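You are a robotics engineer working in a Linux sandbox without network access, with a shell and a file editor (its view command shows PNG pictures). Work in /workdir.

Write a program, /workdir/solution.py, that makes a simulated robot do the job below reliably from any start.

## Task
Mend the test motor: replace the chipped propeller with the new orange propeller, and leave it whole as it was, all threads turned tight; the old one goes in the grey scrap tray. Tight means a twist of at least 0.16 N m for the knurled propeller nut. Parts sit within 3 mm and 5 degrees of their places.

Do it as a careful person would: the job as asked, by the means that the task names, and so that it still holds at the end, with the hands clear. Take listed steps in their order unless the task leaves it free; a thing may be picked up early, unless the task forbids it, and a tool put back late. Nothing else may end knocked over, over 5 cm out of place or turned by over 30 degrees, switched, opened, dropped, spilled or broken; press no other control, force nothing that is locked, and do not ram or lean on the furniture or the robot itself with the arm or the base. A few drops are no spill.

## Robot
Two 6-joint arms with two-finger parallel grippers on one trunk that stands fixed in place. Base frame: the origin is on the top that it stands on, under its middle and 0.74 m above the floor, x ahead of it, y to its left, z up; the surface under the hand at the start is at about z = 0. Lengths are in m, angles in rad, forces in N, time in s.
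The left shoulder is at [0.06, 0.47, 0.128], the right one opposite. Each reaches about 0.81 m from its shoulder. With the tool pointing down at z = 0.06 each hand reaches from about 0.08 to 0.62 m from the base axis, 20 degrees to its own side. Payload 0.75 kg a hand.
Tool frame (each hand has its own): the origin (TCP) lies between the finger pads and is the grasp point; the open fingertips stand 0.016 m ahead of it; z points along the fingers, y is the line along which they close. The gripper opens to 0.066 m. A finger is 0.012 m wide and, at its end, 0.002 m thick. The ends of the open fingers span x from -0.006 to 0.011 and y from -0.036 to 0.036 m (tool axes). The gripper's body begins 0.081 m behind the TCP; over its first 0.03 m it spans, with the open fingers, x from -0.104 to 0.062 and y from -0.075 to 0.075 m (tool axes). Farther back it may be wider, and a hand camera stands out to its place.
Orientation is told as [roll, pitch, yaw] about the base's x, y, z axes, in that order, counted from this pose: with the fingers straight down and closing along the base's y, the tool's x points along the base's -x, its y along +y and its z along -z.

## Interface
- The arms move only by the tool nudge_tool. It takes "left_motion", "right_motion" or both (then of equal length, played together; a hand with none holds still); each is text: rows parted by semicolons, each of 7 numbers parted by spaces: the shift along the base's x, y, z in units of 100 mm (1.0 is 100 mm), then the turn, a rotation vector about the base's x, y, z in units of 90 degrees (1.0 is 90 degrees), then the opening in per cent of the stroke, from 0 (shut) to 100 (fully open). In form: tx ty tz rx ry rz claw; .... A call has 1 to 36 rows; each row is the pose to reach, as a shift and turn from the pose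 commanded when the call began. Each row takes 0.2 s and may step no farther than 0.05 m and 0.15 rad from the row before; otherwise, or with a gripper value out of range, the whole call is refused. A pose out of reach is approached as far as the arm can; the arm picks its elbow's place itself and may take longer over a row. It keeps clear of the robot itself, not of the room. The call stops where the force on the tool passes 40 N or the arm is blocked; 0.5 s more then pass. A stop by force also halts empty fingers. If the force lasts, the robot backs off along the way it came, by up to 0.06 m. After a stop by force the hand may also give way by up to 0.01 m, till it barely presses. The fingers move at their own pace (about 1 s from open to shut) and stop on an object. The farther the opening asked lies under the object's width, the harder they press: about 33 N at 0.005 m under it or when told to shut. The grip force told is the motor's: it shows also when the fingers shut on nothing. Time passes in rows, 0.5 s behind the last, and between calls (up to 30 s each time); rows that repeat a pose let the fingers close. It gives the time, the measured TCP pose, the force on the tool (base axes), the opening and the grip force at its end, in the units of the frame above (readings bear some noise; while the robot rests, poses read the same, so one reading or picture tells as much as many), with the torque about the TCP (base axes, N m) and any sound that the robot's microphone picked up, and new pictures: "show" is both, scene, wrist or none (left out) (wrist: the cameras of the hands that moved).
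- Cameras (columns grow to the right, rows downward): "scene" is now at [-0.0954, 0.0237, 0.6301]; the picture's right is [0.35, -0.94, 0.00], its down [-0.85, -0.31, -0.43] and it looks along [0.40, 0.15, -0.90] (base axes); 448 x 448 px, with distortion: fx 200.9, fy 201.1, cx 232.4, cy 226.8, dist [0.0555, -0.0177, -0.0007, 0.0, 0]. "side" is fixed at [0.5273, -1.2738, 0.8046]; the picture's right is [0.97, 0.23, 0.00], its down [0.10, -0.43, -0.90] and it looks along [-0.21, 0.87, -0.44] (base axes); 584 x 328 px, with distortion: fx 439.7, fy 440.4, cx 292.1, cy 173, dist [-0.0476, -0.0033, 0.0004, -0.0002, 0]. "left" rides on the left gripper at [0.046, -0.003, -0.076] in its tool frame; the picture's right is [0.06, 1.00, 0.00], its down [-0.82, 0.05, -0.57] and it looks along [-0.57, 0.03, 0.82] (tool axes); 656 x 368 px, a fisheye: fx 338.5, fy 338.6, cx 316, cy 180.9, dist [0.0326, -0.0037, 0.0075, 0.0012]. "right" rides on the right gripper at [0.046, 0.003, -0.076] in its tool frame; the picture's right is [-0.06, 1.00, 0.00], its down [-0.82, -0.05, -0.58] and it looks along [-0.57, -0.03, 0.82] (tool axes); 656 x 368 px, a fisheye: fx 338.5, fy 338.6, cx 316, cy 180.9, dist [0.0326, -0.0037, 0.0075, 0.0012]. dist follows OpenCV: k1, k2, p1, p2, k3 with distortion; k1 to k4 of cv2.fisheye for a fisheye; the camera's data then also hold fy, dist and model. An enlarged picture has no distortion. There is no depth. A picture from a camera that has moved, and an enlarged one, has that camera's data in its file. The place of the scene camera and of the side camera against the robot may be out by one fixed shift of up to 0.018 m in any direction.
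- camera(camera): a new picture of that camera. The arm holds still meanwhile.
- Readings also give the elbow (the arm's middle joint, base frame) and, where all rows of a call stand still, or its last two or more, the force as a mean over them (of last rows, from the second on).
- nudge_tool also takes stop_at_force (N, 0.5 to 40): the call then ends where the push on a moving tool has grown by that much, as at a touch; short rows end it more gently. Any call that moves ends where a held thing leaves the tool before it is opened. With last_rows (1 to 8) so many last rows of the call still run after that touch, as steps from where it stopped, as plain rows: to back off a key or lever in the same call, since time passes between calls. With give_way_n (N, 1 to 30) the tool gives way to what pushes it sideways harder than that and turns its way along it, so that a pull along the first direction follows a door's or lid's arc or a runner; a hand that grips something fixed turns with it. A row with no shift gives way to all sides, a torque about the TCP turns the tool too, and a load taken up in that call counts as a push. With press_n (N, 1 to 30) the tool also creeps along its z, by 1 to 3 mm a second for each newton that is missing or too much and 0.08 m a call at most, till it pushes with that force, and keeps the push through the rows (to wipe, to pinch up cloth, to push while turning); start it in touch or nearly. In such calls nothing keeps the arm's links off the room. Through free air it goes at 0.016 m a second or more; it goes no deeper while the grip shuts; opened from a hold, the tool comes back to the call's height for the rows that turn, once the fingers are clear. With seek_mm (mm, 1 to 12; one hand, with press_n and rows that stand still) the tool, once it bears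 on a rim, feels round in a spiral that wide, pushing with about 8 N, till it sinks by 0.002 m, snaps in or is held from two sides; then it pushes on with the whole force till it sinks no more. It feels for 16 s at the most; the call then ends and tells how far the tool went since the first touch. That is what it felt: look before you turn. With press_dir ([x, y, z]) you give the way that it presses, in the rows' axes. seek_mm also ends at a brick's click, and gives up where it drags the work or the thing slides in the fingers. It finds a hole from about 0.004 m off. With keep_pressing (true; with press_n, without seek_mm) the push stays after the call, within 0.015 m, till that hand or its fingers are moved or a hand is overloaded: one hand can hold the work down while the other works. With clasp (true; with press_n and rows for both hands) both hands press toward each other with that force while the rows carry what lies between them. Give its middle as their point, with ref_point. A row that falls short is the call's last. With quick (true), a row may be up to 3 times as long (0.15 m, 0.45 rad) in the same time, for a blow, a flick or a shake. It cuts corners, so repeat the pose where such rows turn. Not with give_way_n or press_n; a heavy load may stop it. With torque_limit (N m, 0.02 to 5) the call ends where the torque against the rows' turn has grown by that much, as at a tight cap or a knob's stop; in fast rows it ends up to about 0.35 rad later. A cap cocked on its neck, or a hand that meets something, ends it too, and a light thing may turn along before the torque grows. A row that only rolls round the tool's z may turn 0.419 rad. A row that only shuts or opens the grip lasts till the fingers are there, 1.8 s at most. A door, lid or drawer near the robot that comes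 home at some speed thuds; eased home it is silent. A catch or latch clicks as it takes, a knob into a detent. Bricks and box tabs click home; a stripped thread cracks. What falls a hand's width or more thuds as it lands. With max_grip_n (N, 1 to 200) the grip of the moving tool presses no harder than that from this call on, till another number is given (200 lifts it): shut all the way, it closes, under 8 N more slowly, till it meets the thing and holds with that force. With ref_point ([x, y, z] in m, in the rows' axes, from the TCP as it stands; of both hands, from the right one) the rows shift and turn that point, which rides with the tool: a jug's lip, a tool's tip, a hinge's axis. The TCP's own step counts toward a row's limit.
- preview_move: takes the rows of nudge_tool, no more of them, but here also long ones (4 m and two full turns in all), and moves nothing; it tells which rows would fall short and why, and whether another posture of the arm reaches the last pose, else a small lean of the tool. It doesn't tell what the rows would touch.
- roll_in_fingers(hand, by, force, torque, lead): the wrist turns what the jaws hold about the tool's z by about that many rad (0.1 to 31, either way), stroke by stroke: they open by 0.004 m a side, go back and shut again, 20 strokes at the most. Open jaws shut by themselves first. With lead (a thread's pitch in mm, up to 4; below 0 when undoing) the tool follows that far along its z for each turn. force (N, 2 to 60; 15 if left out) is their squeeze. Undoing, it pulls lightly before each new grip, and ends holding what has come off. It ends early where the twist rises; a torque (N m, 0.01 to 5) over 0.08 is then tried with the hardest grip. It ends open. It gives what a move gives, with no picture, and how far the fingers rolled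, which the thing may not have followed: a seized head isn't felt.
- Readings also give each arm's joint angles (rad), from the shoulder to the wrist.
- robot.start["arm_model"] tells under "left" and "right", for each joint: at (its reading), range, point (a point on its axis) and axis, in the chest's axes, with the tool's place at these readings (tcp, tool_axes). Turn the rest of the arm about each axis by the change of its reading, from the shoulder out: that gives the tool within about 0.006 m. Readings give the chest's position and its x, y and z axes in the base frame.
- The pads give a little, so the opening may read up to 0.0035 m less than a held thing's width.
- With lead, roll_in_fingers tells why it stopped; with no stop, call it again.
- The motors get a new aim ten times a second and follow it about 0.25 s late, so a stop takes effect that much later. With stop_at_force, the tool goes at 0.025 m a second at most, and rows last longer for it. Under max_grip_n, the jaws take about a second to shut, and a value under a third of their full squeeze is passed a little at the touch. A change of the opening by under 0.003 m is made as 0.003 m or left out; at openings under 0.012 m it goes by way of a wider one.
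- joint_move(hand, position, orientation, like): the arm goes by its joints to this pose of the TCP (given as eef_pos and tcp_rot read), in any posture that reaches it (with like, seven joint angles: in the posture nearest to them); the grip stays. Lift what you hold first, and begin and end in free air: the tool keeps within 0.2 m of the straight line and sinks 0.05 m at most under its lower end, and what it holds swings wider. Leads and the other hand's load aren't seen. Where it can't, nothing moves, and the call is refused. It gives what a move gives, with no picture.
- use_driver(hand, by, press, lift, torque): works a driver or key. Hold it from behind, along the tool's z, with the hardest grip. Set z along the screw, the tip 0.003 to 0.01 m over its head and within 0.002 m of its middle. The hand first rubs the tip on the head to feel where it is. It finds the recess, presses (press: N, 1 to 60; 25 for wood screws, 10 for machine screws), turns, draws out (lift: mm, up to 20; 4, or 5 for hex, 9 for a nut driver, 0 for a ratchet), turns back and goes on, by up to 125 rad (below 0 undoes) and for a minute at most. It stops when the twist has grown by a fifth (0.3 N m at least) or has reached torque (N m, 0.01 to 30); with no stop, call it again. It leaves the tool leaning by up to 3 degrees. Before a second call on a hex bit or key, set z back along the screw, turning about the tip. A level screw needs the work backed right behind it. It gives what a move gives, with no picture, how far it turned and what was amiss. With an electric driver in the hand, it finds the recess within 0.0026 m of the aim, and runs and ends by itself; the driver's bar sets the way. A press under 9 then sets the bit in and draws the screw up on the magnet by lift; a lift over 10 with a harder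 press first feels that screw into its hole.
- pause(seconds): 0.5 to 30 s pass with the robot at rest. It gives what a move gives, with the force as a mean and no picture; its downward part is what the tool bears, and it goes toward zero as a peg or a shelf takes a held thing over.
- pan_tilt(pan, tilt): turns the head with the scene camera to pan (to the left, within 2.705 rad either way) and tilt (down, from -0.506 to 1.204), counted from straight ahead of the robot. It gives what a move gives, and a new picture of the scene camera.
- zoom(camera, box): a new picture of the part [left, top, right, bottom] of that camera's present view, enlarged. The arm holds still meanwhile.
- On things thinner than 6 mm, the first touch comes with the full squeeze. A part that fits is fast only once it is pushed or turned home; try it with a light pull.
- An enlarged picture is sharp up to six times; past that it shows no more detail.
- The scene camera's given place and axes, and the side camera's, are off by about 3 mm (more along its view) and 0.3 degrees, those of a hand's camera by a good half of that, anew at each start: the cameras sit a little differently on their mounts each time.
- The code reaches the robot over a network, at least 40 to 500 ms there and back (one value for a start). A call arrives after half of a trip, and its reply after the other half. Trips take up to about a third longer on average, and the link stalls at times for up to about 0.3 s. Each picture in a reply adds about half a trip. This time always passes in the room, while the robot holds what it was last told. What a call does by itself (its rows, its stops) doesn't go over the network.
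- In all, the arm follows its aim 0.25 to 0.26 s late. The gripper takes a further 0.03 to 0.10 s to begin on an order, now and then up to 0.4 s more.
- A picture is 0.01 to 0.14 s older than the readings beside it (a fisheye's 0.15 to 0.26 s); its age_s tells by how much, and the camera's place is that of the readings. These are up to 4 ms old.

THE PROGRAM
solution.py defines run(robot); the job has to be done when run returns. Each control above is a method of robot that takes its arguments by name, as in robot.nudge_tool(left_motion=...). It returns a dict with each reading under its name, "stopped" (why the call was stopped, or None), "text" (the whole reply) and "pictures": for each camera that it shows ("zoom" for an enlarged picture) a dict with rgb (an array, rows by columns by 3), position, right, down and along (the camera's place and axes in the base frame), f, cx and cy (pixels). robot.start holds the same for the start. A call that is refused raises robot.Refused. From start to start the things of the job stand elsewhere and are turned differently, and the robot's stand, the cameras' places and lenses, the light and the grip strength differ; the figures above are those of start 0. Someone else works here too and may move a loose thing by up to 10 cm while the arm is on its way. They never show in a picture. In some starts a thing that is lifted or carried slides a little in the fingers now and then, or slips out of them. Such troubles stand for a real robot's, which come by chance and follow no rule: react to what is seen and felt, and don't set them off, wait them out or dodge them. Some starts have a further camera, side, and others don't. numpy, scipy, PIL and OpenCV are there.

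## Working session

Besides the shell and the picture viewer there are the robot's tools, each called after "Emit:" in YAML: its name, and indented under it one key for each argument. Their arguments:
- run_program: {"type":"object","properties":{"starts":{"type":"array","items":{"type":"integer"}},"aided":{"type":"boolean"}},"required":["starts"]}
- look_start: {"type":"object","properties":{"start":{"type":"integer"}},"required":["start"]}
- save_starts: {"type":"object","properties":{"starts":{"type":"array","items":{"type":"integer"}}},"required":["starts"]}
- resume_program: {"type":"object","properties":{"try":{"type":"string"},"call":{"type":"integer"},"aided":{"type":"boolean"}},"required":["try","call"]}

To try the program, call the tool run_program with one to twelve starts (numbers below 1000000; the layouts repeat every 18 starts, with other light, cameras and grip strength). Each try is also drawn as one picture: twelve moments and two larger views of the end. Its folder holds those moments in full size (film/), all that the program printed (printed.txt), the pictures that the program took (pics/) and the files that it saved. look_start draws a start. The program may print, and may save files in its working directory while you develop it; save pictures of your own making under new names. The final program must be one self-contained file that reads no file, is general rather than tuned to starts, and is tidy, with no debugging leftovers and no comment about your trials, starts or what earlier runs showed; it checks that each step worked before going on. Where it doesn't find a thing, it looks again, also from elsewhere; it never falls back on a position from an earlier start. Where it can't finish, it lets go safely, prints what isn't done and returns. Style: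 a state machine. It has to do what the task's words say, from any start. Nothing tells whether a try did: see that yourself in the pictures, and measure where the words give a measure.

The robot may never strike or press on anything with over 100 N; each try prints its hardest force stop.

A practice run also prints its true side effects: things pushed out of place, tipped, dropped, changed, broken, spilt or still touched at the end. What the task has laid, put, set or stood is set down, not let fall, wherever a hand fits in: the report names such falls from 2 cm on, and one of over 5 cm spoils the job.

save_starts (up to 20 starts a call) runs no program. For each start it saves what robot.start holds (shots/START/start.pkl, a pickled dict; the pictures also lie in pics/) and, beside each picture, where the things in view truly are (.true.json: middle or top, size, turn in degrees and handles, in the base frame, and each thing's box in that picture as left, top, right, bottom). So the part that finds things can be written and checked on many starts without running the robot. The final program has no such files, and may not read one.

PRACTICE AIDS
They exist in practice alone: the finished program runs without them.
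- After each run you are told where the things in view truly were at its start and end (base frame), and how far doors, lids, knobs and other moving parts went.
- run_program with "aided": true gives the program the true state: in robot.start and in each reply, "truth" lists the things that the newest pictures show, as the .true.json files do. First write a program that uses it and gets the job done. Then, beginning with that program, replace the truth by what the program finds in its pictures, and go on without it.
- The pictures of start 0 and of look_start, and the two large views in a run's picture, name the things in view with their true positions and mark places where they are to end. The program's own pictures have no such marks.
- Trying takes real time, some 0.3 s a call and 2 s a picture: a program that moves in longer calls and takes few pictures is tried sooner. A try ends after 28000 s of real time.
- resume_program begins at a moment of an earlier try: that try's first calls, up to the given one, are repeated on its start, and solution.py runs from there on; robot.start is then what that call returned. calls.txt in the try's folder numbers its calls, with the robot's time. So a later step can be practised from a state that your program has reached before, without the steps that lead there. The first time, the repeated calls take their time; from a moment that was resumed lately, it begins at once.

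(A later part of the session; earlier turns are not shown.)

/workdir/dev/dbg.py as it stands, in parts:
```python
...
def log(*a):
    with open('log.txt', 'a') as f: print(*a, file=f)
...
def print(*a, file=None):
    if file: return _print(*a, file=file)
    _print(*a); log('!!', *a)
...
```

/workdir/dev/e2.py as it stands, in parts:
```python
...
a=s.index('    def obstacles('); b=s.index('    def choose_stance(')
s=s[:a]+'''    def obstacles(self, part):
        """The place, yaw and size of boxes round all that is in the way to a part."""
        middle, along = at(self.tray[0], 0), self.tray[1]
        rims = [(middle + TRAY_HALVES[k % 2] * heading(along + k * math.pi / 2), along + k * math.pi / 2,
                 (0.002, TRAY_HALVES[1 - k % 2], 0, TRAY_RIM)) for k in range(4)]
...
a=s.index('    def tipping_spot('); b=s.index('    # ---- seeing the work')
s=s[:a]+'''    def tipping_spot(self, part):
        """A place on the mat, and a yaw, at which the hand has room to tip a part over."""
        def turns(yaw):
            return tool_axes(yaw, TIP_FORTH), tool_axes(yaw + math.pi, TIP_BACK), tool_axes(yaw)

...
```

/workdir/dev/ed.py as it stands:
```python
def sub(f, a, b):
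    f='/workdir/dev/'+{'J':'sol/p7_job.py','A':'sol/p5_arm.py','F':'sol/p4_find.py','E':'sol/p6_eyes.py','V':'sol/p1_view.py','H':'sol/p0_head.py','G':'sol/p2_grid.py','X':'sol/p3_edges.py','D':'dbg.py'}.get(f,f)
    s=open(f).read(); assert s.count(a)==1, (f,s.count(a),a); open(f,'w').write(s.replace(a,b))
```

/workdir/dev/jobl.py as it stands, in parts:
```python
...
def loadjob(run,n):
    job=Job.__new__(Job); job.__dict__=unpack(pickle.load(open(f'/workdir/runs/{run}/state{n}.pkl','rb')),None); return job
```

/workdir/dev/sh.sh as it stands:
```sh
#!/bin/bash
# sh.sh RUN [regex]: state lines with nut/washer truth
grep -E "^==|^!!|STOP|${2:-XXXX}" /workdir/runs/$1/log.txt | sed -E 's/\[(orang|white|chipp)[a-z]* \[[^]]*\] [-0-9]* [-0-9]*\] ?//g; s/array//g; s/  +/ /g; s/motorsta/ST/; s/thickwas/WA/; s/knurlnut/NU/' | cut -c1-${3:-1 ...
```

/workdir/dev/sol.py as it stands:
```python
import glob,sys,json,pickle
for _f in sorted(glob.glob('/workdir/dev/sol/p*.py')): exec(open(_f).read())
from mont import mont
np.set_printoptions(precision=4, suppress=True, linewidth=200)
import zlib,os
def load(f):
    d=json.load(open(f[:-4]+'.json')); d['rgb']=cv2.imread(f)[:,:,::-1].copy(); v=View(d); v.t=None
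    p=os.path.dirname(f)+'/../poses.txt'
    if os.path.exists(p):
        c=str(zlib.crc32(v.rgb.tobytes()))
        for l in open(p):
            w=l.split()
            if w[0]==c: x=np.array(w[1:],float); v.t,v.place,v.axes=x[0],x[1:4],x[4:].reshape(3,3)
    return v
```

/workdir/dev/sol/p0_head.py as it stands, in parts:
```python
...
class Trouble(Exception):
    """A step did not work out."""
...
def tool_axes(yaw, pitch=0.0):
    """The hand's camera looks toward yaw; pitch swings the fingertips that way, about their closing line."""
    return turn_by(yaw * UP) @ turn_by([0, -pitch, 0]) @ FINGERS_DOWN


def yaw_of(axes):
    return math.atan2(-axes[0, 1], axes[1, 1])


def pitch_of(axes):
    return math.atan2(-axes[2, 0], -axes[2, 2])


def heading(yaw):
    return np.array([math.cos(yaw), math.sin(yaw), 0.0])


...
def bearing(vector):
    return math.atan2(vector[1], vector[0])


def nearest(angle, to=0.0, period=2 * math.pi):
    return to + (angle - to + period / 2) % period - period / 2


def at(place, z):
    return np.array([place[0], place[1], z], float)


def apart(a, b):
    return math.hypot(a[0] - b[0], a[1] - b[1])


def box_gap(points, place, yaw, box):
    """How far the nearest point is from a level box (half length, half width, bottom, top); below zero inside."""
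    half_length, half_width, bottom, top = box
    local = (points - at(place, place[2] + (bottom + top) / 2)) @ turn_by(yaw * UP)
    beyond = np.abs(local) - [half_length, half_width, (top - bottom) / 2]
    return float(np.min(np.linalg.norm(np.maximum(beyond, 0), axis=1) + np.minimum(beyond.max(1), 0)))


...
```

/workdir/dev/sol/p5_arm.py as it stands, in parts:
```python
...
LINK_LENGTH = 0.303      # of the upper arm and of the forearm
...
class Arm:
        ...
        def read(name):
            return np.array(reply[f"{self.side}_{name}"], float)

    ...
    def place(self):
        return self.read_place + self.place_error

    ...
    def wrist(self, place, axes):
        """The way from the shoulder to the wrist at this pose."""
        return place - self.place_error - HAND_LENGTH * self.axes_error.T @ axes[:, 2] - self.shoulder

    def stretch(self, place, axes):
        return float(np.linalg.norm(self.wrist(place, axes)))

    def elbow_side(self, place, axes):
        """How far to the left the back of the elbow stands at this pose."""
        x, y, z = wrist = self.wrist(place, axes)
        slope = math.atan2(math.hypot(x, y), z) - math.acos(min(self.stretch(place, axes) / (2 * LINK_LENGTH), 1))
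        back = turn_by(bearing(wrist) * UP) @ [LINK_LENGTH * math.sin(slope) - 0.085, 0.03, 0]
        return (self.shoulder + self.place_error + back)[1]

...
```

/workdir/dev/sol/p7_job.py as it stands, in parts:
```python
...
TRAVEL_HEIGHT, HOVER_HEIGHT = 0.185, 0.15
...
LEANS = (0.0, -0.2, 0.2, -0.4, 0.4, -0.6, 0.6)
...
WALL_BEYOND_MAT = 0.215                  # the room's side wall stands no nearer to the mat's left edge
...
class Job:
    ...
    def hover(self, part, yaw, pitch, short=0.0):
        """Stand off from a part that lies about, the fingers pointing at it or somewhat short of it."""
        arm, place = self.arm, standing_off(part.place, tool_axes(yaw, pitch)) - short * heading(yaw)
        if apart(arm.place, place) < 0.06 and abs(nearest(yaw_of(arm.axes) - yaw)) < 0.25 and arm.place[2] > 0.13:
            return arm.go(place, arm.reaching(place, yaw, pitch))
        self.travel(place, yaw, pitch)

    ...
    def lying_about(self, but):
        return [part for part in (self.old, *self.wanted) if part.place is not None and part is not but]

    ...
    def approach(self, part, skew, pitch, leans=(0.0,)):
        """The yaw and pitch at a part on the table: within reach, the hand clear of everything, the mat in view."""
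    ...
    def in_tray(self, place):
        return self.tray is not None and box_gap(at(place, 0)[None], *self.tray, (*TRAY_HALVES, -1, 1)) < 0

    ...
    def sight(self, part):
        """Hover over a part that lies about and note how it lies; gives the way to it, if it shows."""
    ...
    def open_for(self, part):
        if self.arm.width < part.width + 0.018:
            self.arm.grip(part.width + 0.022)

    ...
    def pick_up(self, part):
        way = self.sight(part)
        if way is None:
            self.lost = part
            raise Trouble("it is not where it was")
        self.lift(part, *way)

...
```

```bash
cd /workdir/dev; ./sh.sh 065_start401 "approach|likely" 200 | head -70
```

```text
== 1 t=0.0 SURVEY 
== 2 t=17.6 TAKE_OFF spinner [ST [388. 48. 61.] -82 0] 
== 3 t=37.3 SET_ASIDE spinner [ST [388. 48. 61.] -82 0] 
 approach [256. 104. 0.] [67.5 0. ]
== 4 t=54.3 UNSCREW nut [ST [388. 48. 61.] -82 0] [WA [388. 48. 93.] -82 0] [NU [388. 48. 104.] -82 0]
== 5 t=177.8 TAKE_OFF nut [ST [388. 48. 61.] -82 0] [WA [388. 48. 93.] -82 0] [NU [388. 48. 112.] 34 0]
== 6 t=205.8 SET_ASIDE nut [ST [388. 48. 61.] -82 0] [WA [388. 48. 93.] -82 0] [NU [387. 48. 135.] 34 0]
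 approach [250. -1. 0.] [11.2 -0. ]
== 7 t=224.8 TAKE_OFF washer [ST [388. 48. 61.] -82 0] [WA [388. 48. 93.] -82 0] [NU [233. 4. 7.] -53 0]
== 8 t=251.6 SET_ASIDE washer [ST [388. 48. 61.] -82 0] [WA [387. 48. 133.] -81 0] [NU [233. 4. 7.] -53 0]
 approach [448. 245. 0.] [168.8 0.1]
== 9 t=279.6 TAKE_OFF chipped propeller [ST [388. 48. 61.] -82 0] [WA [432. 251. 4.] -10 0] [NU [233. 4. 7.] -53 0]
== 10 t=313.5 SCRAP chipped propeller [ST [388. 48. 61.] -82 0] [WA [432. 251. 4.] -10 0] [NU [233. 4. 7.] -53 0]
== 11 t=337.5 PICK_UP new propeller [ST [388. 48. 61.] -82 0] [WA [432. 251. 4.] -10 0] [NU [233. 4. 7.] -53 0]
 approach [273.2 209.7 0. ] [-2. 0.]
 approach [272. 209.3 0. ] [-1.6 0. ]
!! PICK_UP (new propeller): it is not where it was
== 12 t=354.6 SEARCH new propeller [ST [388. 48. 61.] -82 0] [WA [432. 251. 4.] -10 0] [NU [233. 4. 7.] -53 0]
 likely [([255.7, 156.4, 0. ]), ([255.7, 156.4, 0. ])]
!! While looking for the new propeller: the hand cannot get at that place
 likely []
 likely []
 likely []
 likely []
 likely []
 likely []
 likely []
 likely [([253.6, 156.4, 0. ]), ([253.6, 156.4, 0. ])]
 likely [([255.4, 156.1, 0. ]), ([255.2, 157.4, 0. ])]
 likely [([254.1, 156.8, 0. ])]
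 likely [([254.4, 156.9, 0. ])]
 likely []
!! SEARCH (new propeller): it cannot be found
== 13 t=411.1 SEARCH new propeller [ST [388. 48. 61.] -82 0] [WA [432. 251. 4.] -10 0] [NU [233. 4. 7.] -53 0]
 likely [([255.7, 156.4, 0. ]), ([255.6, 156.4, 0. ])]
!! While looking for the new propeller: the hand cannot get at that place
 likely []
 likely []
 likely []
 likely []
 likely []
 likely []
 likely [([254.2, 156.9, 0. ])]
 likely [([254.3, 155.3, 0. ]), ([254.1, 155.3, 0. ])]
 likely [([254.6, 155.3, 0. ]), ([254.7, 155.4, 0. ])]
 likely []
 likely []
 likely []
!! SEARCH (new propeller): it cannot be found
== 14 t=481.2 SEARCH new propeller [ST [388. 48. 61.] -82 0] [WA [432. 251. 4.] -10 0] [NU [233. 4. 7.] -53 0]
 likely [([255.6, 156.3, 0. ]), ([255.6, 156.4, 0. ])]
!! While looking for the new propeller: the hand cannot get at that place
 likely []
 likely []
 likely [([255.6, 156.4, 0. ])]
 likely []
 likely []
 likely []
 likely [([254.9, 155.6, 0. ]), ([254.9, 157.6, 0. ])]
 likely [([254.7, 156. , 0. ])]
 likely [([253.7, 155.8, 0. ])]
 likely []
!! SEARCH (new propeller): it cannot be found
== 15 t=529.5 SEARCH new propeller [ST [388. 48. 61.] -82 0] [WA [432. 251. 4.] -10 0] [NU [233. 4. 7.] -53 0]
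 likely [([255.6, 156.3, 0. ]), ([255.7, 156.4, 0. ])]
!! While looking for the new propeller: the hand cannot get at that place
 likely []
 likely []
 likely []
 likely []
```

View /workdir/runs/065_start401/film.png

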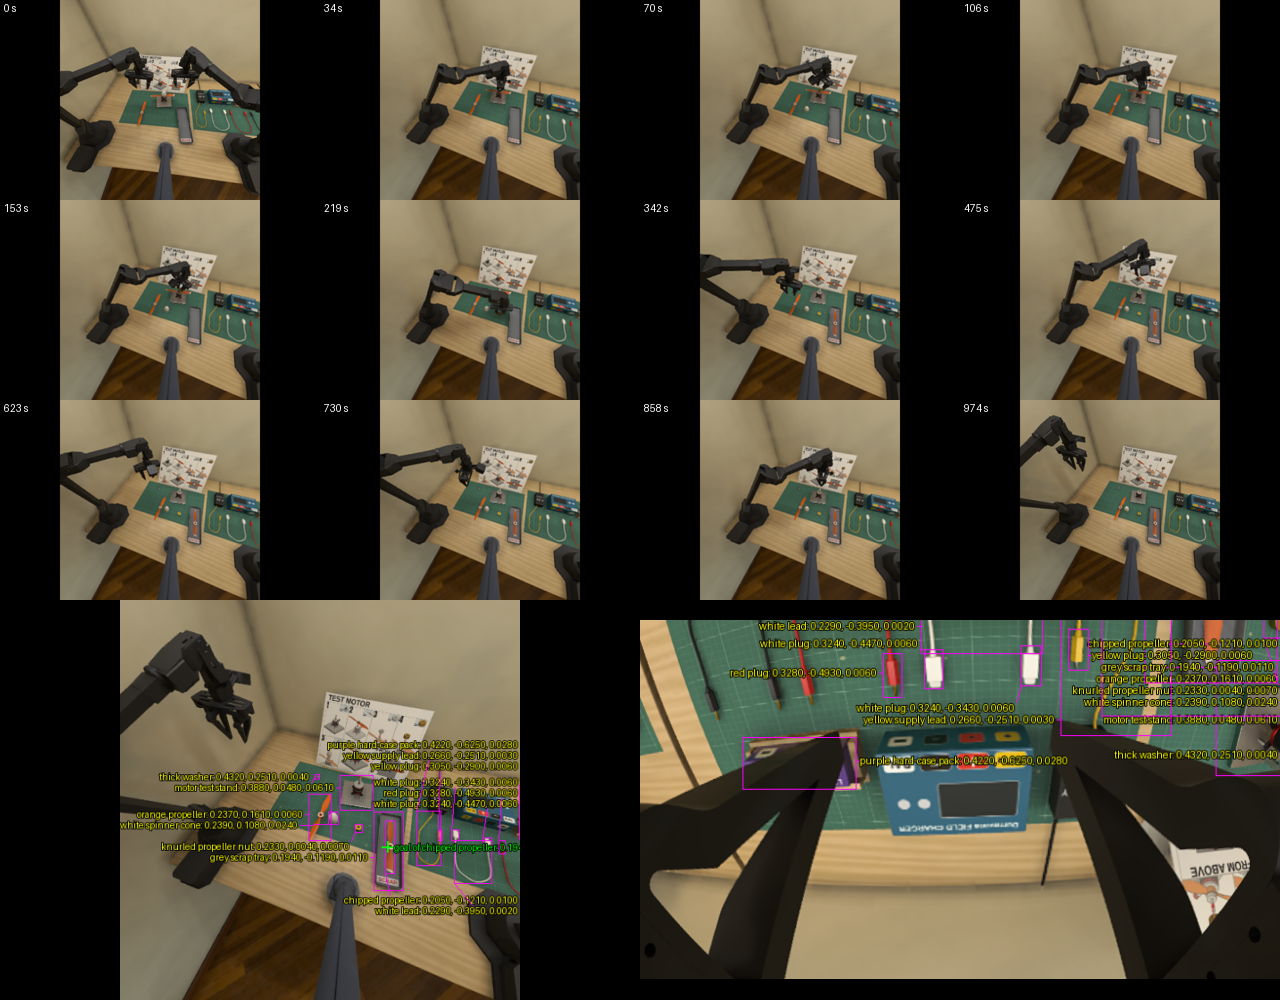

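```bash
cd /workdir/dev; cat jobl.py; cat t_map.py | head -40; ./sh.sh 065_start409 "approach|likely|lie" 200 | sed -n 18,60p
```

```text
exec(open('/workdir/dev/sol.py').read())
_d=open('/workdir/dev/dbg.py').read()
exec(_d[_d.index('def unpack'):])
def loadjob(run,n):
    job=Job.__new__(Job); job.__dict__=unpack(pickle.load(open(f'/workdir/runs/{run}/state{n}.pkl','rb')),None); return job
exec(open('jobl.py').read())
import time
run=sys.argv[1]; job=loadjob(run,7); print(job.stand, np.degrees(job.blade_yaw), np.degrees(job.stance))
nut=job.nut; nut.tilt=0; nut.yaw=0
def mapit():
    for u in np.arange(0.1,-0.101,-0.0125):
        row=''
        for w in np.arange(0.1,-0.101,-0.0125):
            p=job.stand+u*heading(job.blade_yaw)+w*heading(job.blade_yaw+math.pi/2)
            if apart(p,job.stand)<0.033: row+=' o'; continue
            nut.place=job.on_floor(p)
            try:
                y,pt=job.approach(nut,0,job.stance[1],LEANS); c=job.hindrance(nut,tool_axes(y,pt)); row+=' '+str(min(9,int(c)))
            except Trouble: row+=' X'
        print(row)
t=time.time(); mapit(); print(time.time()-t)
job.on_motor=[]; mapit()
== 13 t=438.6 PICK_UP washer [ST [326. 129. 61.] -97 0] [WA [358. 287. 4.] 95 0] [NU [463. 217. 7.] 39 0]
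 approach [375.3 281.8 0. ] [270. 0.]
 approach [375. 281.6 0. ] [270. 0.]
== 14 t=472.9 PUT_ON washer [ST [326. 129. 61.] -97 0] [WA [361. 288. 169.] 96 0] [NU [463. 217. 7.] 39 0]
== 15 t=510.1 PICK_UP nut [ST [326. 129. 61.] -97 0] [WA [326. 130. 93.] -92 0] [NU [463. 217. 7.] 39 0]
 approach [480.5 212.3 0. ] [112.5 0. ]
 approach [480.3 211.9 0. ] [112.5 0. ]
 STOP 542.1 nudge_tool stopped in row 7 (left hand): the held thing left the tool; the commanded pose is now the measured one
!! PICK_UP (nut): a move was stopped (stopped in row 7 (left hand): the held thing left the tool; the commanded pose is now the measured one)
== 16 t=548.3 SEARCH nut [ST [326. 129. 61.] -97 0] [WA [326. 130. 93.] -92 0] [NU [503. 228. 7.] 127 180]
 likely [([520.3, 222.7, 0. ]), ([520.3, 222.7, 0. ])]
 approach [520.3 222.7 0. ] [180. 0.]
 approach [520.3 223.2 0. ] [180. 0.]
== 17 t=582.5 PICK_UP nut [ST [326. 129. 61.] -97 0] [WA [326. 130. 93.] -92 0] [NU [503. 228. 7.] 127 180]
 approach [520.3 223.2 0. ] [180. 0.]
 approach [520.3 223.1 0. ] [180. 0.]
== 18 t=605.1 TURN_OVER nut [ST [326. 129. 61.] -97 0] [WA [326. 130. 93.] -92 0] [NU [504. 227. 172.] 129 179]
 approach [271. 341. 0.] [303.8 0. ]
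== 19 t=721.6 PICK_UP nut [ST [326. 129. 61.] -97 0] [WA [326. 130. 93.] -92 0] [NU [265. 357. 7.] 146 0]
 approach [271. 341. 0.] [303.8 0. ]
 STOP 730.5 nudge_tool stopped in row 2 (left hand): the arm was blocked (upper arm on something outside); the commanded pose is now the measured one
!! PICK_UP (nut): a move was stopped (stopped in row 2 (left hand): the arm was blocked (upper arm on something outside); the commanded pose is now the measured one)
== 20 t=731.8 PICK_UP nut [ST [326. 129. 61.] -97 0] [WA [326. 130. 93.] -92 0] [NU [265. 357. 7.] 146 0]
 approach [271. 341. 0.] [303.8 0. ]
 approach [281.5 351.7 0. ] [303.8 0. ]
== 21 t=756.8 PUT_ON nut [ST [326. 129. 61.] -97 0] [WA [326. 130. 93.] -92 0] [NU [265. 357. 173.] 147 0]
== 22 t=792.5 SCREW_ON nut [ST [326. 129. 61.] -97 0] [WA [326. 130. 93.] -92 0] [NU [326. 129. 112.] -75 0]
 STOP 914.9 nudge_tool stopped in row 25 (left hand): the torque grew by the amount asked; the commanded pose is now the measured one
== 23 t=938.7 PICK_UP spinner [ST [326. 129. 61.] -97 0] [WA [326. 130. 93.] -92 0] [NU [326. 129. 104.] -68 0]
 approach [475.8 298.9 0. ] [213.8 0. ]
 approach [474.3 298.7 -0. ] [213.8 0. ]
== 24 t=980.3 PUT_ON spinner [ST [326. 129. 61.] -97 0] [WA [326. 130. 93.] -92 0] [NU [326. 129. 104.] -68 0]
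== 25 t=1015.0 SNAP_ON spinner [ST [326. 129. 61.] -97 0] [WA [326. 130. 93.] -92 0] [NU [326. 129. 104.] -68 0]
 STOP 1040.9 nudge_tool stopped in row 4 (left hand): the held thing left the tool; the commanded pose is now the measured one
== 26 t=1045.0 INSPECT [ST [326. 129. 61.] -97 0] [WA [326. 130. 93.] -92 0] [NU [326. 129. 104.] -68 0]
== 27 t=1053.3 DONE [ST [326. 129. 61.] -97 0] [WA [326. 130. 93.] -92 0] [NU [326. 129. 104.] -68 0]
!! The motor is mended.
```

```bash
cd /workdir/dev; ./sh.sh 065_start408 "" 200 | sed -n 1,60p
```

```text
== 1 t=0.0 SURVEY 
== 2 t=12.5 TAKE_OFF spinner [ST [375. 141. 61.] -92 0] 
== 3 t=37.3 SET_ASIDE spinner [ST [375. 141. 61.] -92 0] 
== 4 t=59.0 UNSCREW nut [ST [375. 141. 61.] -92 0] [WA [375. 141. 93.] -92 0] [NU [375. 141. 104.] -92 0]
== 5 t=187.2 TAKE_OFF nut [ST [374. 142. 61.] -91 0] [WA [374. 142. 93.] -92 0] [NU [374. 142. 112.] 7 0]
== 6 t=215.1 SET_ASIDE nut [ST [374. 142. 61.] -91 0] [WA [374. 142. 93.] -92 0] [NU [372. 143. 136.] 9 0]
== 7 t=238.7 TAKE_OFF washer [ST [374. 142. 61.] -91 0] [WA [374. 142. 93.] -92 0] [NU [260. 28. 7.] -158 0]
== 8 t=267.5 SET_ASIDE washer [ST [374. 142. 61.] -91 0] [WA [372. 141. 133.] -86 0] [NU [260. 28. 7.] -158 0]
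== 9 t=292.6 TAKE_OFF chipped propeller [ST [374. 142. 61.] -91 0] [WA [482. 325. 4.] 96 0] [NU [260. 28. 7.] -158 0]
== 10 t=324.5 SCRAP chipped propeller [ST [374. 142. 61.] -91 0] [WA [482. 325. 4.] 96 0] [NU [260. 28. 7.] -158 0]
== 11 t=351.5 PICK_UP new propeller [ST [374. 142. 61.] -91 0] [WA [482. 325. 4.] 96 0] [NU [260. 28. 7.] -158 0]
== 12 t=378.2 PUT_ON new propeller [ST [374. 142. 61.] -91 0] [WA [482. 325. 4.] 96 0] [NU [260. 28. 7.] -158 0]
== 13 t=412.4 PICK_UP washer [ST [374. 142. 61.] -91 0] [WA [482. 325. 4.] 96 0] [NU [260. 28. 7.] -158 0]
!! PICK_UP (washer): it is not where it was
== 14 t=436.9 SEARCH washer [ST [374. 142. 61.] -91 0] [WA [400. 313. 4.] 87 0] [NU [260. 28. 7.] -158 0]
== 15 t=454.6 PICK_UP washer [ST [374. 142. 61.] -91 0] [WA [400. 313. 4.] 87 0] [NU [260. 28. 7.] -158 0]
== 16 t=474.0 PUT_ON washer [ST [374. 142. 61.] -91 0] [WA [400. 310. 170.] 85 1] [NU [260. 28. 7.] -158 0]
== 17 t=511.7 PICK_UP nut [ST [374. 142. 61.] -91 0] [WA [374. 142. 93.] -83 0] [NU [260. 28. 7.] -158 0]
== 18 t=540.5 PUT_ON nut [ST [374. 142. 61.] -91 0] [WA [374. 142. 93.] -83 0] [NU [257. 27. 170.] -161 1]
== 19 t=571.8 SCREW_ON nut [ST [374. 142. 61.] -91 0] [WA [374. 143. 93.] -83 0] [NU [374. 142. 112.] 10 0]
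 STOP 693.2 nudge_tool stopped in row 19 (left hand): the torque grew by the amount asked; the commanded pose is now the measured one
!! SCREW_ON (nut): the fingers missed the nut
== 20 t=713.2 SCREW_ON nut [ST [370. 144. 61.] -92 0] [WA [370. 144. 93.] -83 0] [NU [370. 144. 104.] 23 0]
 STOP 730.2 nudge_tool stopped in row 3 (left hand): the torque grew by the amount asked; the commanded pose is now the measured one
== 21 t=752.2 PICK_UP spinner [ST [370. 144. 61.] -92 0] [WA [370. 144. 93.] -83 0] [NU [370. 144. 104.] 18 0]
== 22 t=783.9 PUT_ON spinner [ST [370. 144. 61.] -92 0] [WA [370. 144. 93.] -83 0] [NU [370. 144. 104.] 18 0]
== 23 t=816.2 SNAP_ON spinner [ST [370. 144. 61.] -92 0] [WA [370. 144. 93.] -83 0] [NU [370. 144. 104.] 18 0]
== 24 t=836.2 INSPECT [ST [370. 144. 61.] -92 0] [WA [370. 144. 93.] -83 0] [NU [370. 144. 104.] 18 0]
== 25 t=844.3 DONE [ST [370. 144. 61.] -92 0] [WA [370. 144. 93.] -83 0] [NU [370. 144. 104.] 18 0]
!! The motor is mended.
```

```bash
cd /workdir/dev; awk '/STOP 693.2/{f=1} f{print; n++} n>48{exit}' ../runs/065_start408/log.txt | cut -c1-170; grep -B8 "STOP 693.2" ../runs/065_start408/log.txt | cut -c1-170
```

```text
      STOP 693.2 nudge_tool stopped in row 19 (left hand): the torque grew by the amount asked; the commanded pose is now the measured one
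    roll 693.2 -2.85 -0.664 T -0.24 tcp [389.  138.5 114.8] F [-0.2  1.1  1.4] 24.6
    grip 695.5 36.0 35.6 tcp [389.3 138.9 115.2] F [-5.5  6.  -4. ]
    roll 698.2 2.85 2.842 T -0.05 tcp [389.8 138.6 115.6] F [-1.6  1.7 -2.6] 35.6
    look 699.5 True [15.7 -2.2  1.6] [-2.7  4.   5.6] tcp [390.  138.4 116. ]
    tip [387.1 139.1] d [-0.5  0.3] 0.76
    onshaft 111.4 0.74
    settle 703.5 [ 0.3 -0.1 -0.1]
    roll 704.5 2.77 2.773 T 0.04 tcp [387.  140.1 115.1] F [ 6.6 -6.7 -0.1] 35.6
    roll 705.4 2.72 2.715 T -0.03 tcp [386.4 140.7 115.4] F [ 5.3 -7.  -1.1] 35.6
    roll 706.6 2.67 2.669 T 0.02 tcp [385.6 141.2 115.5] F [ 2.1 -3.7 -1.5] 35.6
    roll 707.5 2.62 2.621 T 0.03 tcp [385.9 141.1 115.7] F [ 8.6 -8.8  0.9] 35.6
    grip 708.9 0.0 24.8 tcp [388.2 142.3 115.9] F [-1.7  4.9 -3. ]
!! SCREW_ON (nut): the fingers missed the nut
    grip 711.5 40.0 39.8 tcp [387.5 143.3 116. ] F [ 2.6 -2.5  0.6]
== 20 t=713.2 SCREW_ON nut [motorsta [370. 144.  61.] -92 0] [orangpro [371. 145.  83.] 89 0] [whitecon [298. 284.  24.] 135 0] [chipppro [240. -84.  10.] -155 0] [thickw
    grip 714.6 48.0 47.7 tcp [388.8 142.8 189.4] F [-0.2 -1.1 -2. ]
    settle 716.1 [-0.1 -0.7  1.9]
    creep [-0.5  0.1 -0.6]
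    look 717.4 True [15.2 -2.5  1.3] [-2.8  4.   5.1] tcp [384.9 142.3 147.2]
    tip [386.9 139.1] d [-0.2 -0. ] 0.89
    slide 723.1 True [ 0.2 -0.5  0.5] z 116.5 F [ 2.7 -3.2  5. ]
    look 724.3 True [15.6 -2.2  1.7] [-2.7  4.   5.6] tcp [386.9 140.1 116.5]
    tip [387.1 139.3] d [0.2 0.1] 0.75
    onshaft 111.4 0.77
    settle 726.3 [ 0.  -0.5  1.5]
    grip 728.6 0.0 25.3 tcp [388.3 139.9 113.5] F [-2.   3.9  0.5]
      STOP 730.2 nudge_tool stopped in row 3 (left hand): the torque grew by the amount asked; the commanded pose is now the measured one
    roll 730.2 -2.85 2.389 T -0.15 tcp [388.9 140.7 113.3] F [ 1.6 -1.   1.2] 24.8
    grip 732.5 36.0 35.7 tcp [389.1 140.8 113.7] F [-5.5  5.4 -4. ]
    roll 733.8 2.85 2.844 T 0.01 tcp [389.6 140.5 114. ] F [ 2.6 -3.7 -0.1] 35.7
    look 735.0 True [15.6 -2.3  1.7] [-2.7  4.   5.6] tcp [389.7 140.4 114.2]
    tip [387.1 139.2] d [-0.1 -0. ] 0.75
    onshaft 111.4 0.77
    settle 737.9 [-0.4  0.1 -0.8]
    roll 738.9 2.75 2.761 T 0.02 tcp [386.7 140.  114.6] F [ 3.9 -4.6  1. ] 35.7
    roll 739.8 2.7 2.712 T 0.09 tcp [386.  139.8 114.2] F [ 6.4 -5.4  3.6] 35.7
    roll 740.8 2.65 2.662 T 0.06 tcp [385.9 139.9 114.1] F [ 4.8 -3.7  2.1] 35.7
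    roll 741.7 2.6 2.613 T 0.05 tcp [385.8 140.  114. ] F [ 4.3 -4.5  1.4] 35.7
    grip 743.1 0.0 24.9 tcp [388.3 141.5 113.9] F [ 2.1 -0.3  0.1]
    roll 744.0 2.56 2.574 T 0.16 tcp [388.4 141.9 113.9] F [ 0.   1.9 -0.1] 24.8
    roll 745.0 2.51 2.529 T 0.18 tcp [388.4 142.5 113.9] F [ 0.7  1.9 -0.5] 24.6
    roll 745.9 2.46 2.478 T 0.16 tcp [388.5 143.  114. ] F [1.5 1.4 0.8] 24.5
    roll 746.9 2.41 2.429 T 0.26 tcp [388.8 143.2 113.9] F [ 2.2  2.1 -0.1] 24.4
    roll 747.9 2.36 2.385 T 0.27 tcp [389.  143.4 114. ] F [-0.9  5.1 -2.2] 24.4
    grip 749.0 36.0 36.4 tcp [388.6 143.2 114. ] F [-0.3  0.7 -0.4]
    settle 751.0 [ 0.4  0.6 -3.2]
    creep [-0.3 -0.2  2. ]
    look 752.2 True [15.1 -2.9  1.4] [-2.7  4.2  4.8] tcp [386.  140.8 169.9]
    roll 675.8 -2.85 -2.831 T 0.0 tcp [388.1 139.3 114.5] F [-0.9  1.8 -0.3] 25.3
    grip 677.1 36.0 36.4 tcp [388.2 139.3 114.7] F [-2.9  3.1 -3. ]
    roll 680.8 2.85 2.846 T -0.02 tcp [388.4 138.5 114.9] F [ 1.6 -3.1  0.4] 36.4
    look 682.0 True [15.6 -2.1  1.4] [-2.7  4.   5.6] tcp [388.3 138.6 114.7]
    tip [387.6 138.8] d [-1.   0.4] 0.76
    onshaft 112.0 0.76
    settle 684.0 [-0.4  0.   0.3]
    grip 685.7 0.0 25.2 tcp [388.8 140.  115. ] F [ 0.6  1.1 -0.7]
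      STOP 693.2 nudge_tool stopped in row 19 (left hand): the torque grew by the amount asked; the commanded pose is now the measured one
```

```bash
cd /workdir/dev; grep -B6 -A6 "STOP 730.5" ../runs/065_start409/log.txt | cut -c1-220; grep -n "stance" ../runs/065_start409/log.txt | cut -c1-200; grep -E " (72[0-9]|73[0-3])\.[0-9] s" ../runs/065_start409/calls.txt | cut -c1-200
```

```text
    slide 715.2 False [  0.5   0.1 -12.5] z 32.0 F [ 4.4  1.  11.7]
    grip 716.6 38.0 38.1 tcp [281.2 345.2  31.4] F [-0.2  0.1  0.2]
    swing 716.6 tips [270.7 340.8  17.9] aim [271. 341.   0.] pitch 50 F [-0.2  0.1  0.2] NU (716.6, array([265., 357.,   7.]), 0)
== 19 t=721.6 PICK_UP nut [motorsta [326. 129.  61.] -97 0] [orangpro [326. 130.  83.] 82 0] [whitecon [458. 304.  24.] 34 0] [chipppro [286. -69.  10.] -163 0] [thickwas [326. 130.  93.] -92 0] [knurlnut [265. 357.   7.
    grip 723.1 48.0 48.0 tcp [351.1 375.2 184.7] F [-1.4  0.1 -2. ]
    approach [271. 341.   0.] [303.8   0. ]
      STOP 730.5 nudge_tool stopped in row 2 (left hand): the arm was blocked (upper arm on something outside); the commanded pose is now the measured one
!! PICK_UP (nut): a move was stopped (stopped in row 2 (left hand): the arm was blocked (upper arm on something outside); the commanded pose is now the measured one)
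== 20 t=731.8 PICK_UP nut [motorsta [326. 129.  61.] -97 0] [orangpro [326. 130.  83.] 82 0] [whitecon [458. 304.  24.] 34 0] [chipppro [286. -69.  10.] -163 0] [thickwas [326. 130.  93.] -92 0] [knurlnut [265. 357.   7.
    approach [271. 341.   0.] [303.8   0. ]
    creep [-0.2  0.  -1.1]
    look 735.9 True [17.8 -5.3 -0. ] [ 0.4 -2.4  6.3] tcp [254.5 364.2 148.8]
    find nut [281.5 351.7  14. ] d [10.5 10.7  0. ] 0.97
6:    stance [82.8  0. ] mount [-0.4  1.3  0.2] 0.72 mat [ 223. -178.  565.  368.]
10:    stance [82.9  0. ] mount [-0.3  1.3 -0.1] 0.76 mat [ 223. -178.  568.  368.]
497 721.6 s nudge_tool
498 723.1 s nudge_tool
499 728.9 s nudge_tool
500 730.5 s nudge_tool
501 731.8 s pause
502 733.4 s joint_move
```

```bash
cd /workdir/dev; awk '/^== 19 /{f=1} /STOP 693.2/{exit} f{print}' ../runs/065_start408/log.txt | cut -c1-150
```

```text
== 19 t=571.8 SCREW_ON nut [motorsta [374. 142.  61.] -91 0] [orangpro [374. 143.  83.] 89 0] [whitecon [298. 284.  24.] 135 0] [chipppro [240. -84.  
    settle 577.3 [ 0.6 -0.4  1. ]
    creep [ 0.   0.2 -1.1]
    look 578.5 True [15.4 -2.4  1.5] [-2.8  4.1  5.1] tcp [388.9 141.  148.1]
    tip [390.3 137.6] d [-0.  -0.1] 0.94
    slide 583.2 True [-0.2 -0.6  0.3] z 116.7 F [ 1.1 -1.7  4.3]
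    creep [-0.1  0.1 -0.6]
    look 584.5 True [15.6 -2.3  1.6] [-2.7  4.   5.6] tcp [390.6 138.4 116.2]
    tip [390.4 137.5] d [ 0.  -0.2] 0.85
    onshaft 118.8 0.8
    settle 586.4 [ 0.5 -0.3 -0.6]
    grip 588.7 0.0 24.6 tcp [391.3 139.2 115.7] F [ 2.8 -1.   2.4]
    roll 593.6 -2.85 -2.837 T 0.05 tcp [390.4 138.  115.2] F [1.5 0.3 0.9] 24.6
    grip 594.9 36.0 35.7 tcp [389.6 137.7 115. ] F [-1.9  3.2 -2. ]
    roll 598.5 2.85 2.837 T 0.02 tcp [390.  137.9 115.1] F [ 1.  -1.1  0.9] 35.7
    look 599.7 True [15.7 -2.2  1.5] [-2.7  4.   5.6] tcp [389.9 137.9 115. ]
    tip [389.7 137.9] d [-0.7  0.4] 0.8
    onshaft 117.7 0.71
    settle 601.7 [-0.3  0.1  0. ]
    grip 603.6 0.0 25.1 tcp [391.  138.9 115.2] F [ 3.3 -2.2  4.6]
    roll 608.0 -2.85 -2.828 T 0.04 tcp [390.8 137.8 114.6] F [ 2.1 -1.1 -0.3] 24.6
    grip 609.3 36.0 35.6 tcp [390.4 137.3 114.6] F [-1.4  2.9 -2.1]
    roll 613.0 2.85 2.845 T -0.04 tcp [389.7 137.3 114.7] F [-3.3  4.6 -2.5] 35.6
    look 614.2 True [15.8 -2.2  1.5] [-2.7  4.   5.6] tcp [389.8 137.4 114.9]
    tip [389.7 138. ] d [-0.   0.1] 0.77
    onshaft 116.6 0.71
    settle 616.1 [ 0.2 -0.1 -0.3]
    grip 617.9 0.0 25.2 tcp [390.9 139.4 115.4] F [ 3.3 -0.2  1.4]
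    roll 622.6 -2.85 -2.836 T 0.02 tcp [391.3 137.8 114.7] F [-0.3  2.  -1.5] 24.6
    grip 624.0 36.0 35.6 tcp [391.1 137.7 114.6] F [ 3.8 -3.9  2.5]
    roll 627.6 2.85 2.845 T -0.07 tcp [390.4 137.6 115. ] F [-1.4  2.7 -3.5] 35.6
    look 628.9 True [15.6 -2.1  1.6] [-2.7  4.   5.6] tcp [390.2 137.6 115.3]
    tip [389.4 138. ] d [-0.3  0. ] 0.77
    onshaft 115.3 0.67
    settle 630.9 [-0.5  0.4 -0.4]
    grip 632.6 0.0 25.1 tcp [390.5 139.3 115.3] F [0.8 0.6 0.7]
    roll 636.6 -2.85 -2.836 T 0.02 tcp [390.2 138.2 114.8] F [-0.6  0.6 -0.4] 24.6
    grip 638.0 36.0 35.7 tcp [390.2 138.2 114.8] F [ 0.9 -0.3 -2. ]
    roll 641.5 2.85 2.846 T -0.02 tcp [389.9 138.3 115.3] F [ 0.9 -0.3  0.2] 35.7
    look 642.8 True [15.8 -2.2  1.6] [-2.7  4.   5.6] tcp [390.  138.2 115.5]
    tip [389.1 138.2] d [-0.3  0.2] 0.77
    onshaft 114.3 0.65
    settle 647.5 [ 0.1 -0.3  0. ]
    grip 649.5 0.0 25.2 tcp [390.6 138.9 115.2] F [1.4 0.3 0.1]
    roll 653.8 -2.85 -2.834 T 0.04 tcp [390.2 138.6 115. ] F [-1.5  2.5 -4.3] 25.1
    grip 655.2 36.0 36.1 tcp [389.3 138.1 115.3] F [ 1.6 -2.  -0.6]
    roll 658.7 2.85 2.839 T 0.0 tcp [389.5 138.2 115.6] F [ 0.6 -1.1 -2.3] 36.1
    look 660.0 True [15.7 -2.1  1.6] [-2.7  4.   5.6] tcp [389.4 138.2 115.8]
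    tip [388.5 138.4] d [-0.5  0.2] 0.76
    onshaft 113.1 0.73
    settle 663.9 [ 0.3  0.2 -0.2]
    grip 665.6 0.0 25.3 tcp [389.8 139.9 115.2] F [ 0.4  1.7 -0.8]
    roll 675.8 -2.85 -2.831 T 0.0 tcp [388.1 139.3 114.5] F [-0.9  1.8 -0.3] 25.3
    grip 677.1 36.0 36.4 tcp [388.2 139.3 114.7] F [-2.9  3.1 -3. ]
    roll 680.8 2.85 2.846 T -0.02 tcp [388.4 138.5 114.9] F [ 1.6 -3.1  0.4] 36.4
    look 682.0 True [15.6 -2.1  1.4] [-2.7  4.   5.6] tcp [388.3 138.6 114.7]
    tip [387.6 138.8] d [-1.   0.4] 0.76
    onshaft 112.0 0.76
    settle 684.0 [-0.4  0.   0.3]
    grip 685.7 0.0 25.2 tcp [388.8 140.  115. ] F [ 0.6  1.1 -0.7]
```

```bash
cd /workdir/dev; cat > t_w2.py <<'P'
exec(open('jobl.py').read())
job=loadjob('065_start409',20); a=job.arm
print(a.place, np.degrees([yaw_of(a.axes), pitch_of(a.axes)]), a.joints, a.shoulder, a.place_error, job.eyes.mat)
print('elbow side', a.elbow_side(a.place,a.axes), 'wall', job.eyes.mat[1,1]+WALL_BEYOND_MAT)
for p in ([271,341,185],[254.3,366,185],[254.3,366,150]):
    print(p, a.elbow_side(np.array(p)/1000, tool_axes(math.radians(303.8))))
P
python3 t_w2.py; grep -l "arm was blocked" ../runs/*/log.txt; grep -h "arm was blocked" ../runs/*/log.txt | grep STOP | cut -c1-140
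```

```text
[0.2548 0.3682 0.1852] [-56.0341  -0.2245] [ 0.4973 -0.5028  2.1932  0.0064  1.4668 -0.577 ] [0.06   0.4699 0.1281] [ 0.0176 -0.004   0.001 ] [[ 0.223 -0.178]
 [ 0.568  0.368]]
elbow side 0.5785424234001495 wall 0.583
[271, 341, 185] 0.5729443169306696
[254.3, 366, 185] 0.5795968686603155
[254.3, 366, 150] 0.5765977423021303
../runs/055_start158/log.txt
../runs/055_start163/log.txt
../runs/060_start10/log.txt
../runs/060_start12/log.txt
../runs/065_start409/log.txt
      STOP 330.3 nudge_tool stopped in row 10 (left hand): the arm was blocked (upper arm on something outside); the commanded pose is now t
      STOP 260.1 nudge_tool stopped in row 12 (left hand): the arm was blocked (upper arm on something outside); the commanded pose is now t
      STOP 398.1 nudge_tool stopped in row 7 (left hand): the arm was blocked; the commanded pose is now the measured one
      STOP 252.5 nudge_tool stopped in row 5 (left hand): the arm was blocked (upper arm on something outside); the commanded pose is now th
      STOP 394.3 nudge_tool stopped in row 5 (left hand): the arm was blocked (upper arm on something outside); the commanded pose is now th
      STOP 730.5 nudge_tool stopped in row 2 (left hand): the arm was blocked (upper arm on something outside); the commanded pose is now th
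```

View /workdir/runs/065_start409/film.png

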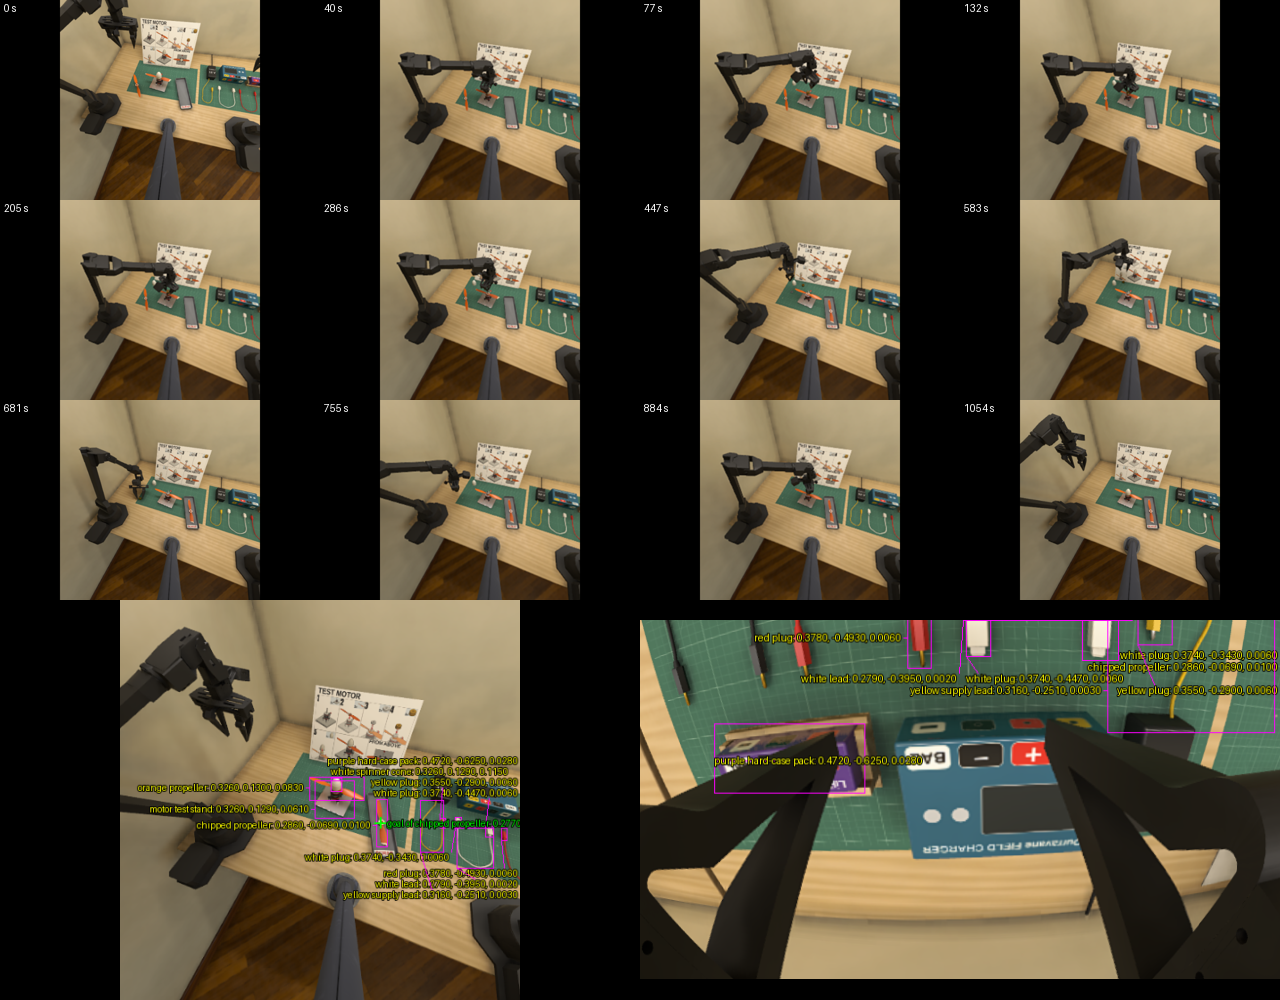

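```bash
cd /workdir/dev; cat > t_w2.py <<'P'
exec(open('jobl.py').read())
import re,glob
for run in ('055_start158','055_start163','060_start10','060_start12','065_start409'):
    L=open(f'/workdir/runs/{run}/log.txt').read().split('\n')
    for i,l in enumerate(L):
        if 'STOP' in l and 'upper arm' in l:
            n=next(int(x.split()[1]) for x in L[i:] if x.startswith('== '))
            job=loadjob(run,n); a=job.arm
            w=a.wrist(a.place,a.axes); x,y,z=w
            slope = math.atan2(math.hypot(x, y), z) - math.acos(min(a.stretch(a.place,a.axes) / (2 * LINK_LENGTH), 1))
            print(run,n,a.place,'bearing',round(math.degrees(bearing(w))),'slope',round(slope,3),'elbow-mat',round(a.elbow_side(a.place,a.axes)-job.eyes.mat[1,1],4), 'mat', job.eyes.mat[1,1], a.place_error)
P
python3 t_w2.py; grep -n "elbow_side\|WALL_BEYOND" sol/*.py | cut -c1-160
```

```text
055_start158 9 [0.2472 0.3226 0.1768] bearing -48 slope -0.19 elbow-mat 0.2161 mat 0.365 [ 0.0174 -0.014   0.0012]
055_start163 9 [0.2187 0.2992 0.1852] bearing -51 slope -0.179 elbow-mat 0.2211 mat 0.368 [ 0.0173 -0.0073 -0.0001]
060_start12 8 [0.3847 0.1741 0.2213] bearing -45 slope 0.411 elbow-mat 0.0936 mat 0.368 [ 0.014  -0.0038  0.0016]
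sol/p5_arm.py:97:    def elbow_side(self, place, axes):
sol/p7_job.py:18:WALL_BEYOND_MAT = 0.215                  # the room's side wall stands no nearer to the mat's left edge
sol/p7_job.py:310:        left = max(hand[:, 1].max(), *(self.arm.elbow_side(at(each, TRAVEL_HEIGHT), axes) for each in (place, off)))
sol/p7_job.py:311:        wall = self.eyes.mat[1, 1] + WALL_BEYOND_MATTraceback (most recent call last):
  File "/workdir/dev/t_w2.py", line 7, in <module>
    n=next(int(x.split()[1]) for x in L[i:] if x.startswith('== '))
StopIteration
```

```bash
cd /workdir/dev; python3 - <<'P'
from ed import sub
sub('J', "WALL_BEYOND_MAT = 0.215 ", "WALL_BEYOND_MAT = 0.205 ")
sub('J', """TRAVEL_HEIGHT, HOVER_HEIGHT = 0.185, 0.15
""", """TRAVEL_HEIGHT, HOVER_HEIGHT = 0.185, 0.15
SHORT = 0.03                             # from this far short of a part, the fingers do not hide it
""")
sub('J', """        left = max(hand[:, 1].max(), *(self.arm.elbow_side(at(each, TRAVEL_HEIGHT), axes) for each in (place, off)))
""", """        stops = place, off, off - SHORT * heading(yaw_of(axes))
        left = max(hand[:, 1].max(), *(self.arm.elbow_side(at(stop, TRAVEL_HEIGHT), axes) for stop in stops))
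""")
sub('J', """        skew = nearest(self.stance[0] - self.blade_yaw, 0, math.pi) * part.has_blades
        self.open_for(part)
        yaw, pitch = self.approach(part, skew, self.stance[1], LEANS)
        self.hover(part, yaw, pitch, 0.03)
""", """        self.open_for(part)
        yaw, pitch = self.way_to(part)
        self.hover(part, yaw, pitch, SHORT)
""")
sub('J', """        way = self.approach(part, skew, self.stance[1], LEANS)
        self.hover(part, *way)
""", """        way = self.way_to(part)
        self.hover(part, *way)
""")
sub('J', """    def choose_stance(self):
""", """    def way_to(self, part):
        \"\"\"The yaw and pitch at which to pick a part up, if possible as it is to be held over the motor.\"\"\"
        skew = nearest(self.stance[0] - self.blade_yaw, 0, math.pi) * part.has_blades
        return self.approach(part, skew, self.stance[1], LEANS)

    def crowding(self, part):
        \"\"\"The loose part that keeps the hand from getting at this one, if there is any.\"\"\"
        def gap(other):
            return box_gap(part.place[None], other.place, other.yaw, other.box)

        near = [other for other in self.lying_about(part) if gap(other) < 0.06 and not self.in_tray(other.place)]
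        if near:
            try:
                self.way_to(part)
            except Trouble:
                return min(near, key=gap)
        return None

    def choose_stance(self):
""")
sub('J', """    def pick_up(self, part):
        way = self.sight(part)
""", """    def pick_up(self, part):
        part = self.crowding(part) or part
        way = self.sight(part)
""")
sub('J', """            print(f"While looking for the {part.name}: {trouble}")
            return False
""", """            print(f"While looking for the {part.name}: {trouble}")
            return self.crowding(part) is not None
""")
sub('J', """unless that has to wait till the propeller is off.""", """unless that has to wait till something is out of the way.""")
sub('J', "apart(self.arm.place, self.stand) > 0.003:\n            raise Trouble(\"the fingers missed", "apart(self.arm.place, self.stand) > 0.004:\n            raise Trouble(\"the fingers missed")
P
cat sol.py; ls ../runs | grep -E "^05[5-8]" | tr '\n' ' '
```

```text
import glob,sys,json,pickle
for _f in sorted(glob.glob('/workdir/dev/sol/p*.py')): exec(open(_f).read())
from mont import mont
np.set_printoptions(precision=4, suppress=True, linewidth=200)
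import zlib,os
def load(f):
    d=json.load(open(f[:-4]+'.json')); d['rgb']=cv2.imread(f)[:,:,::-1].copy(); v=View(d); v.t=None
    p=os.path.dirname(f)+'/../poses.txt'
    if os.path.exists(p):
        c=str(zlib.crc32(v.rgb.tobytes()))
        for l in open(p):
            w=l.split()
            if w[0]==c: x=np.array(w[1:],float); v.t,v.place,v.axes=x[0],x[1:4],x[4:].reshape(3,3)
    return v
055_start155 055_start156 055_start157 055_start158 055_start159 055_start160 055_start161 055_start163 055_start165 055_start167 056_start300 056_start301 056_start302 056_start303 056_start304 056_start305 056_start306 056_start307 056_start308 056_start309 056_start310 056_start311 057_start0 057_start1 057_start2 057_start3 057_start4 057_start5 058_start2 058_start5 058_start6 058_start7 058_start8 058_start9 
```

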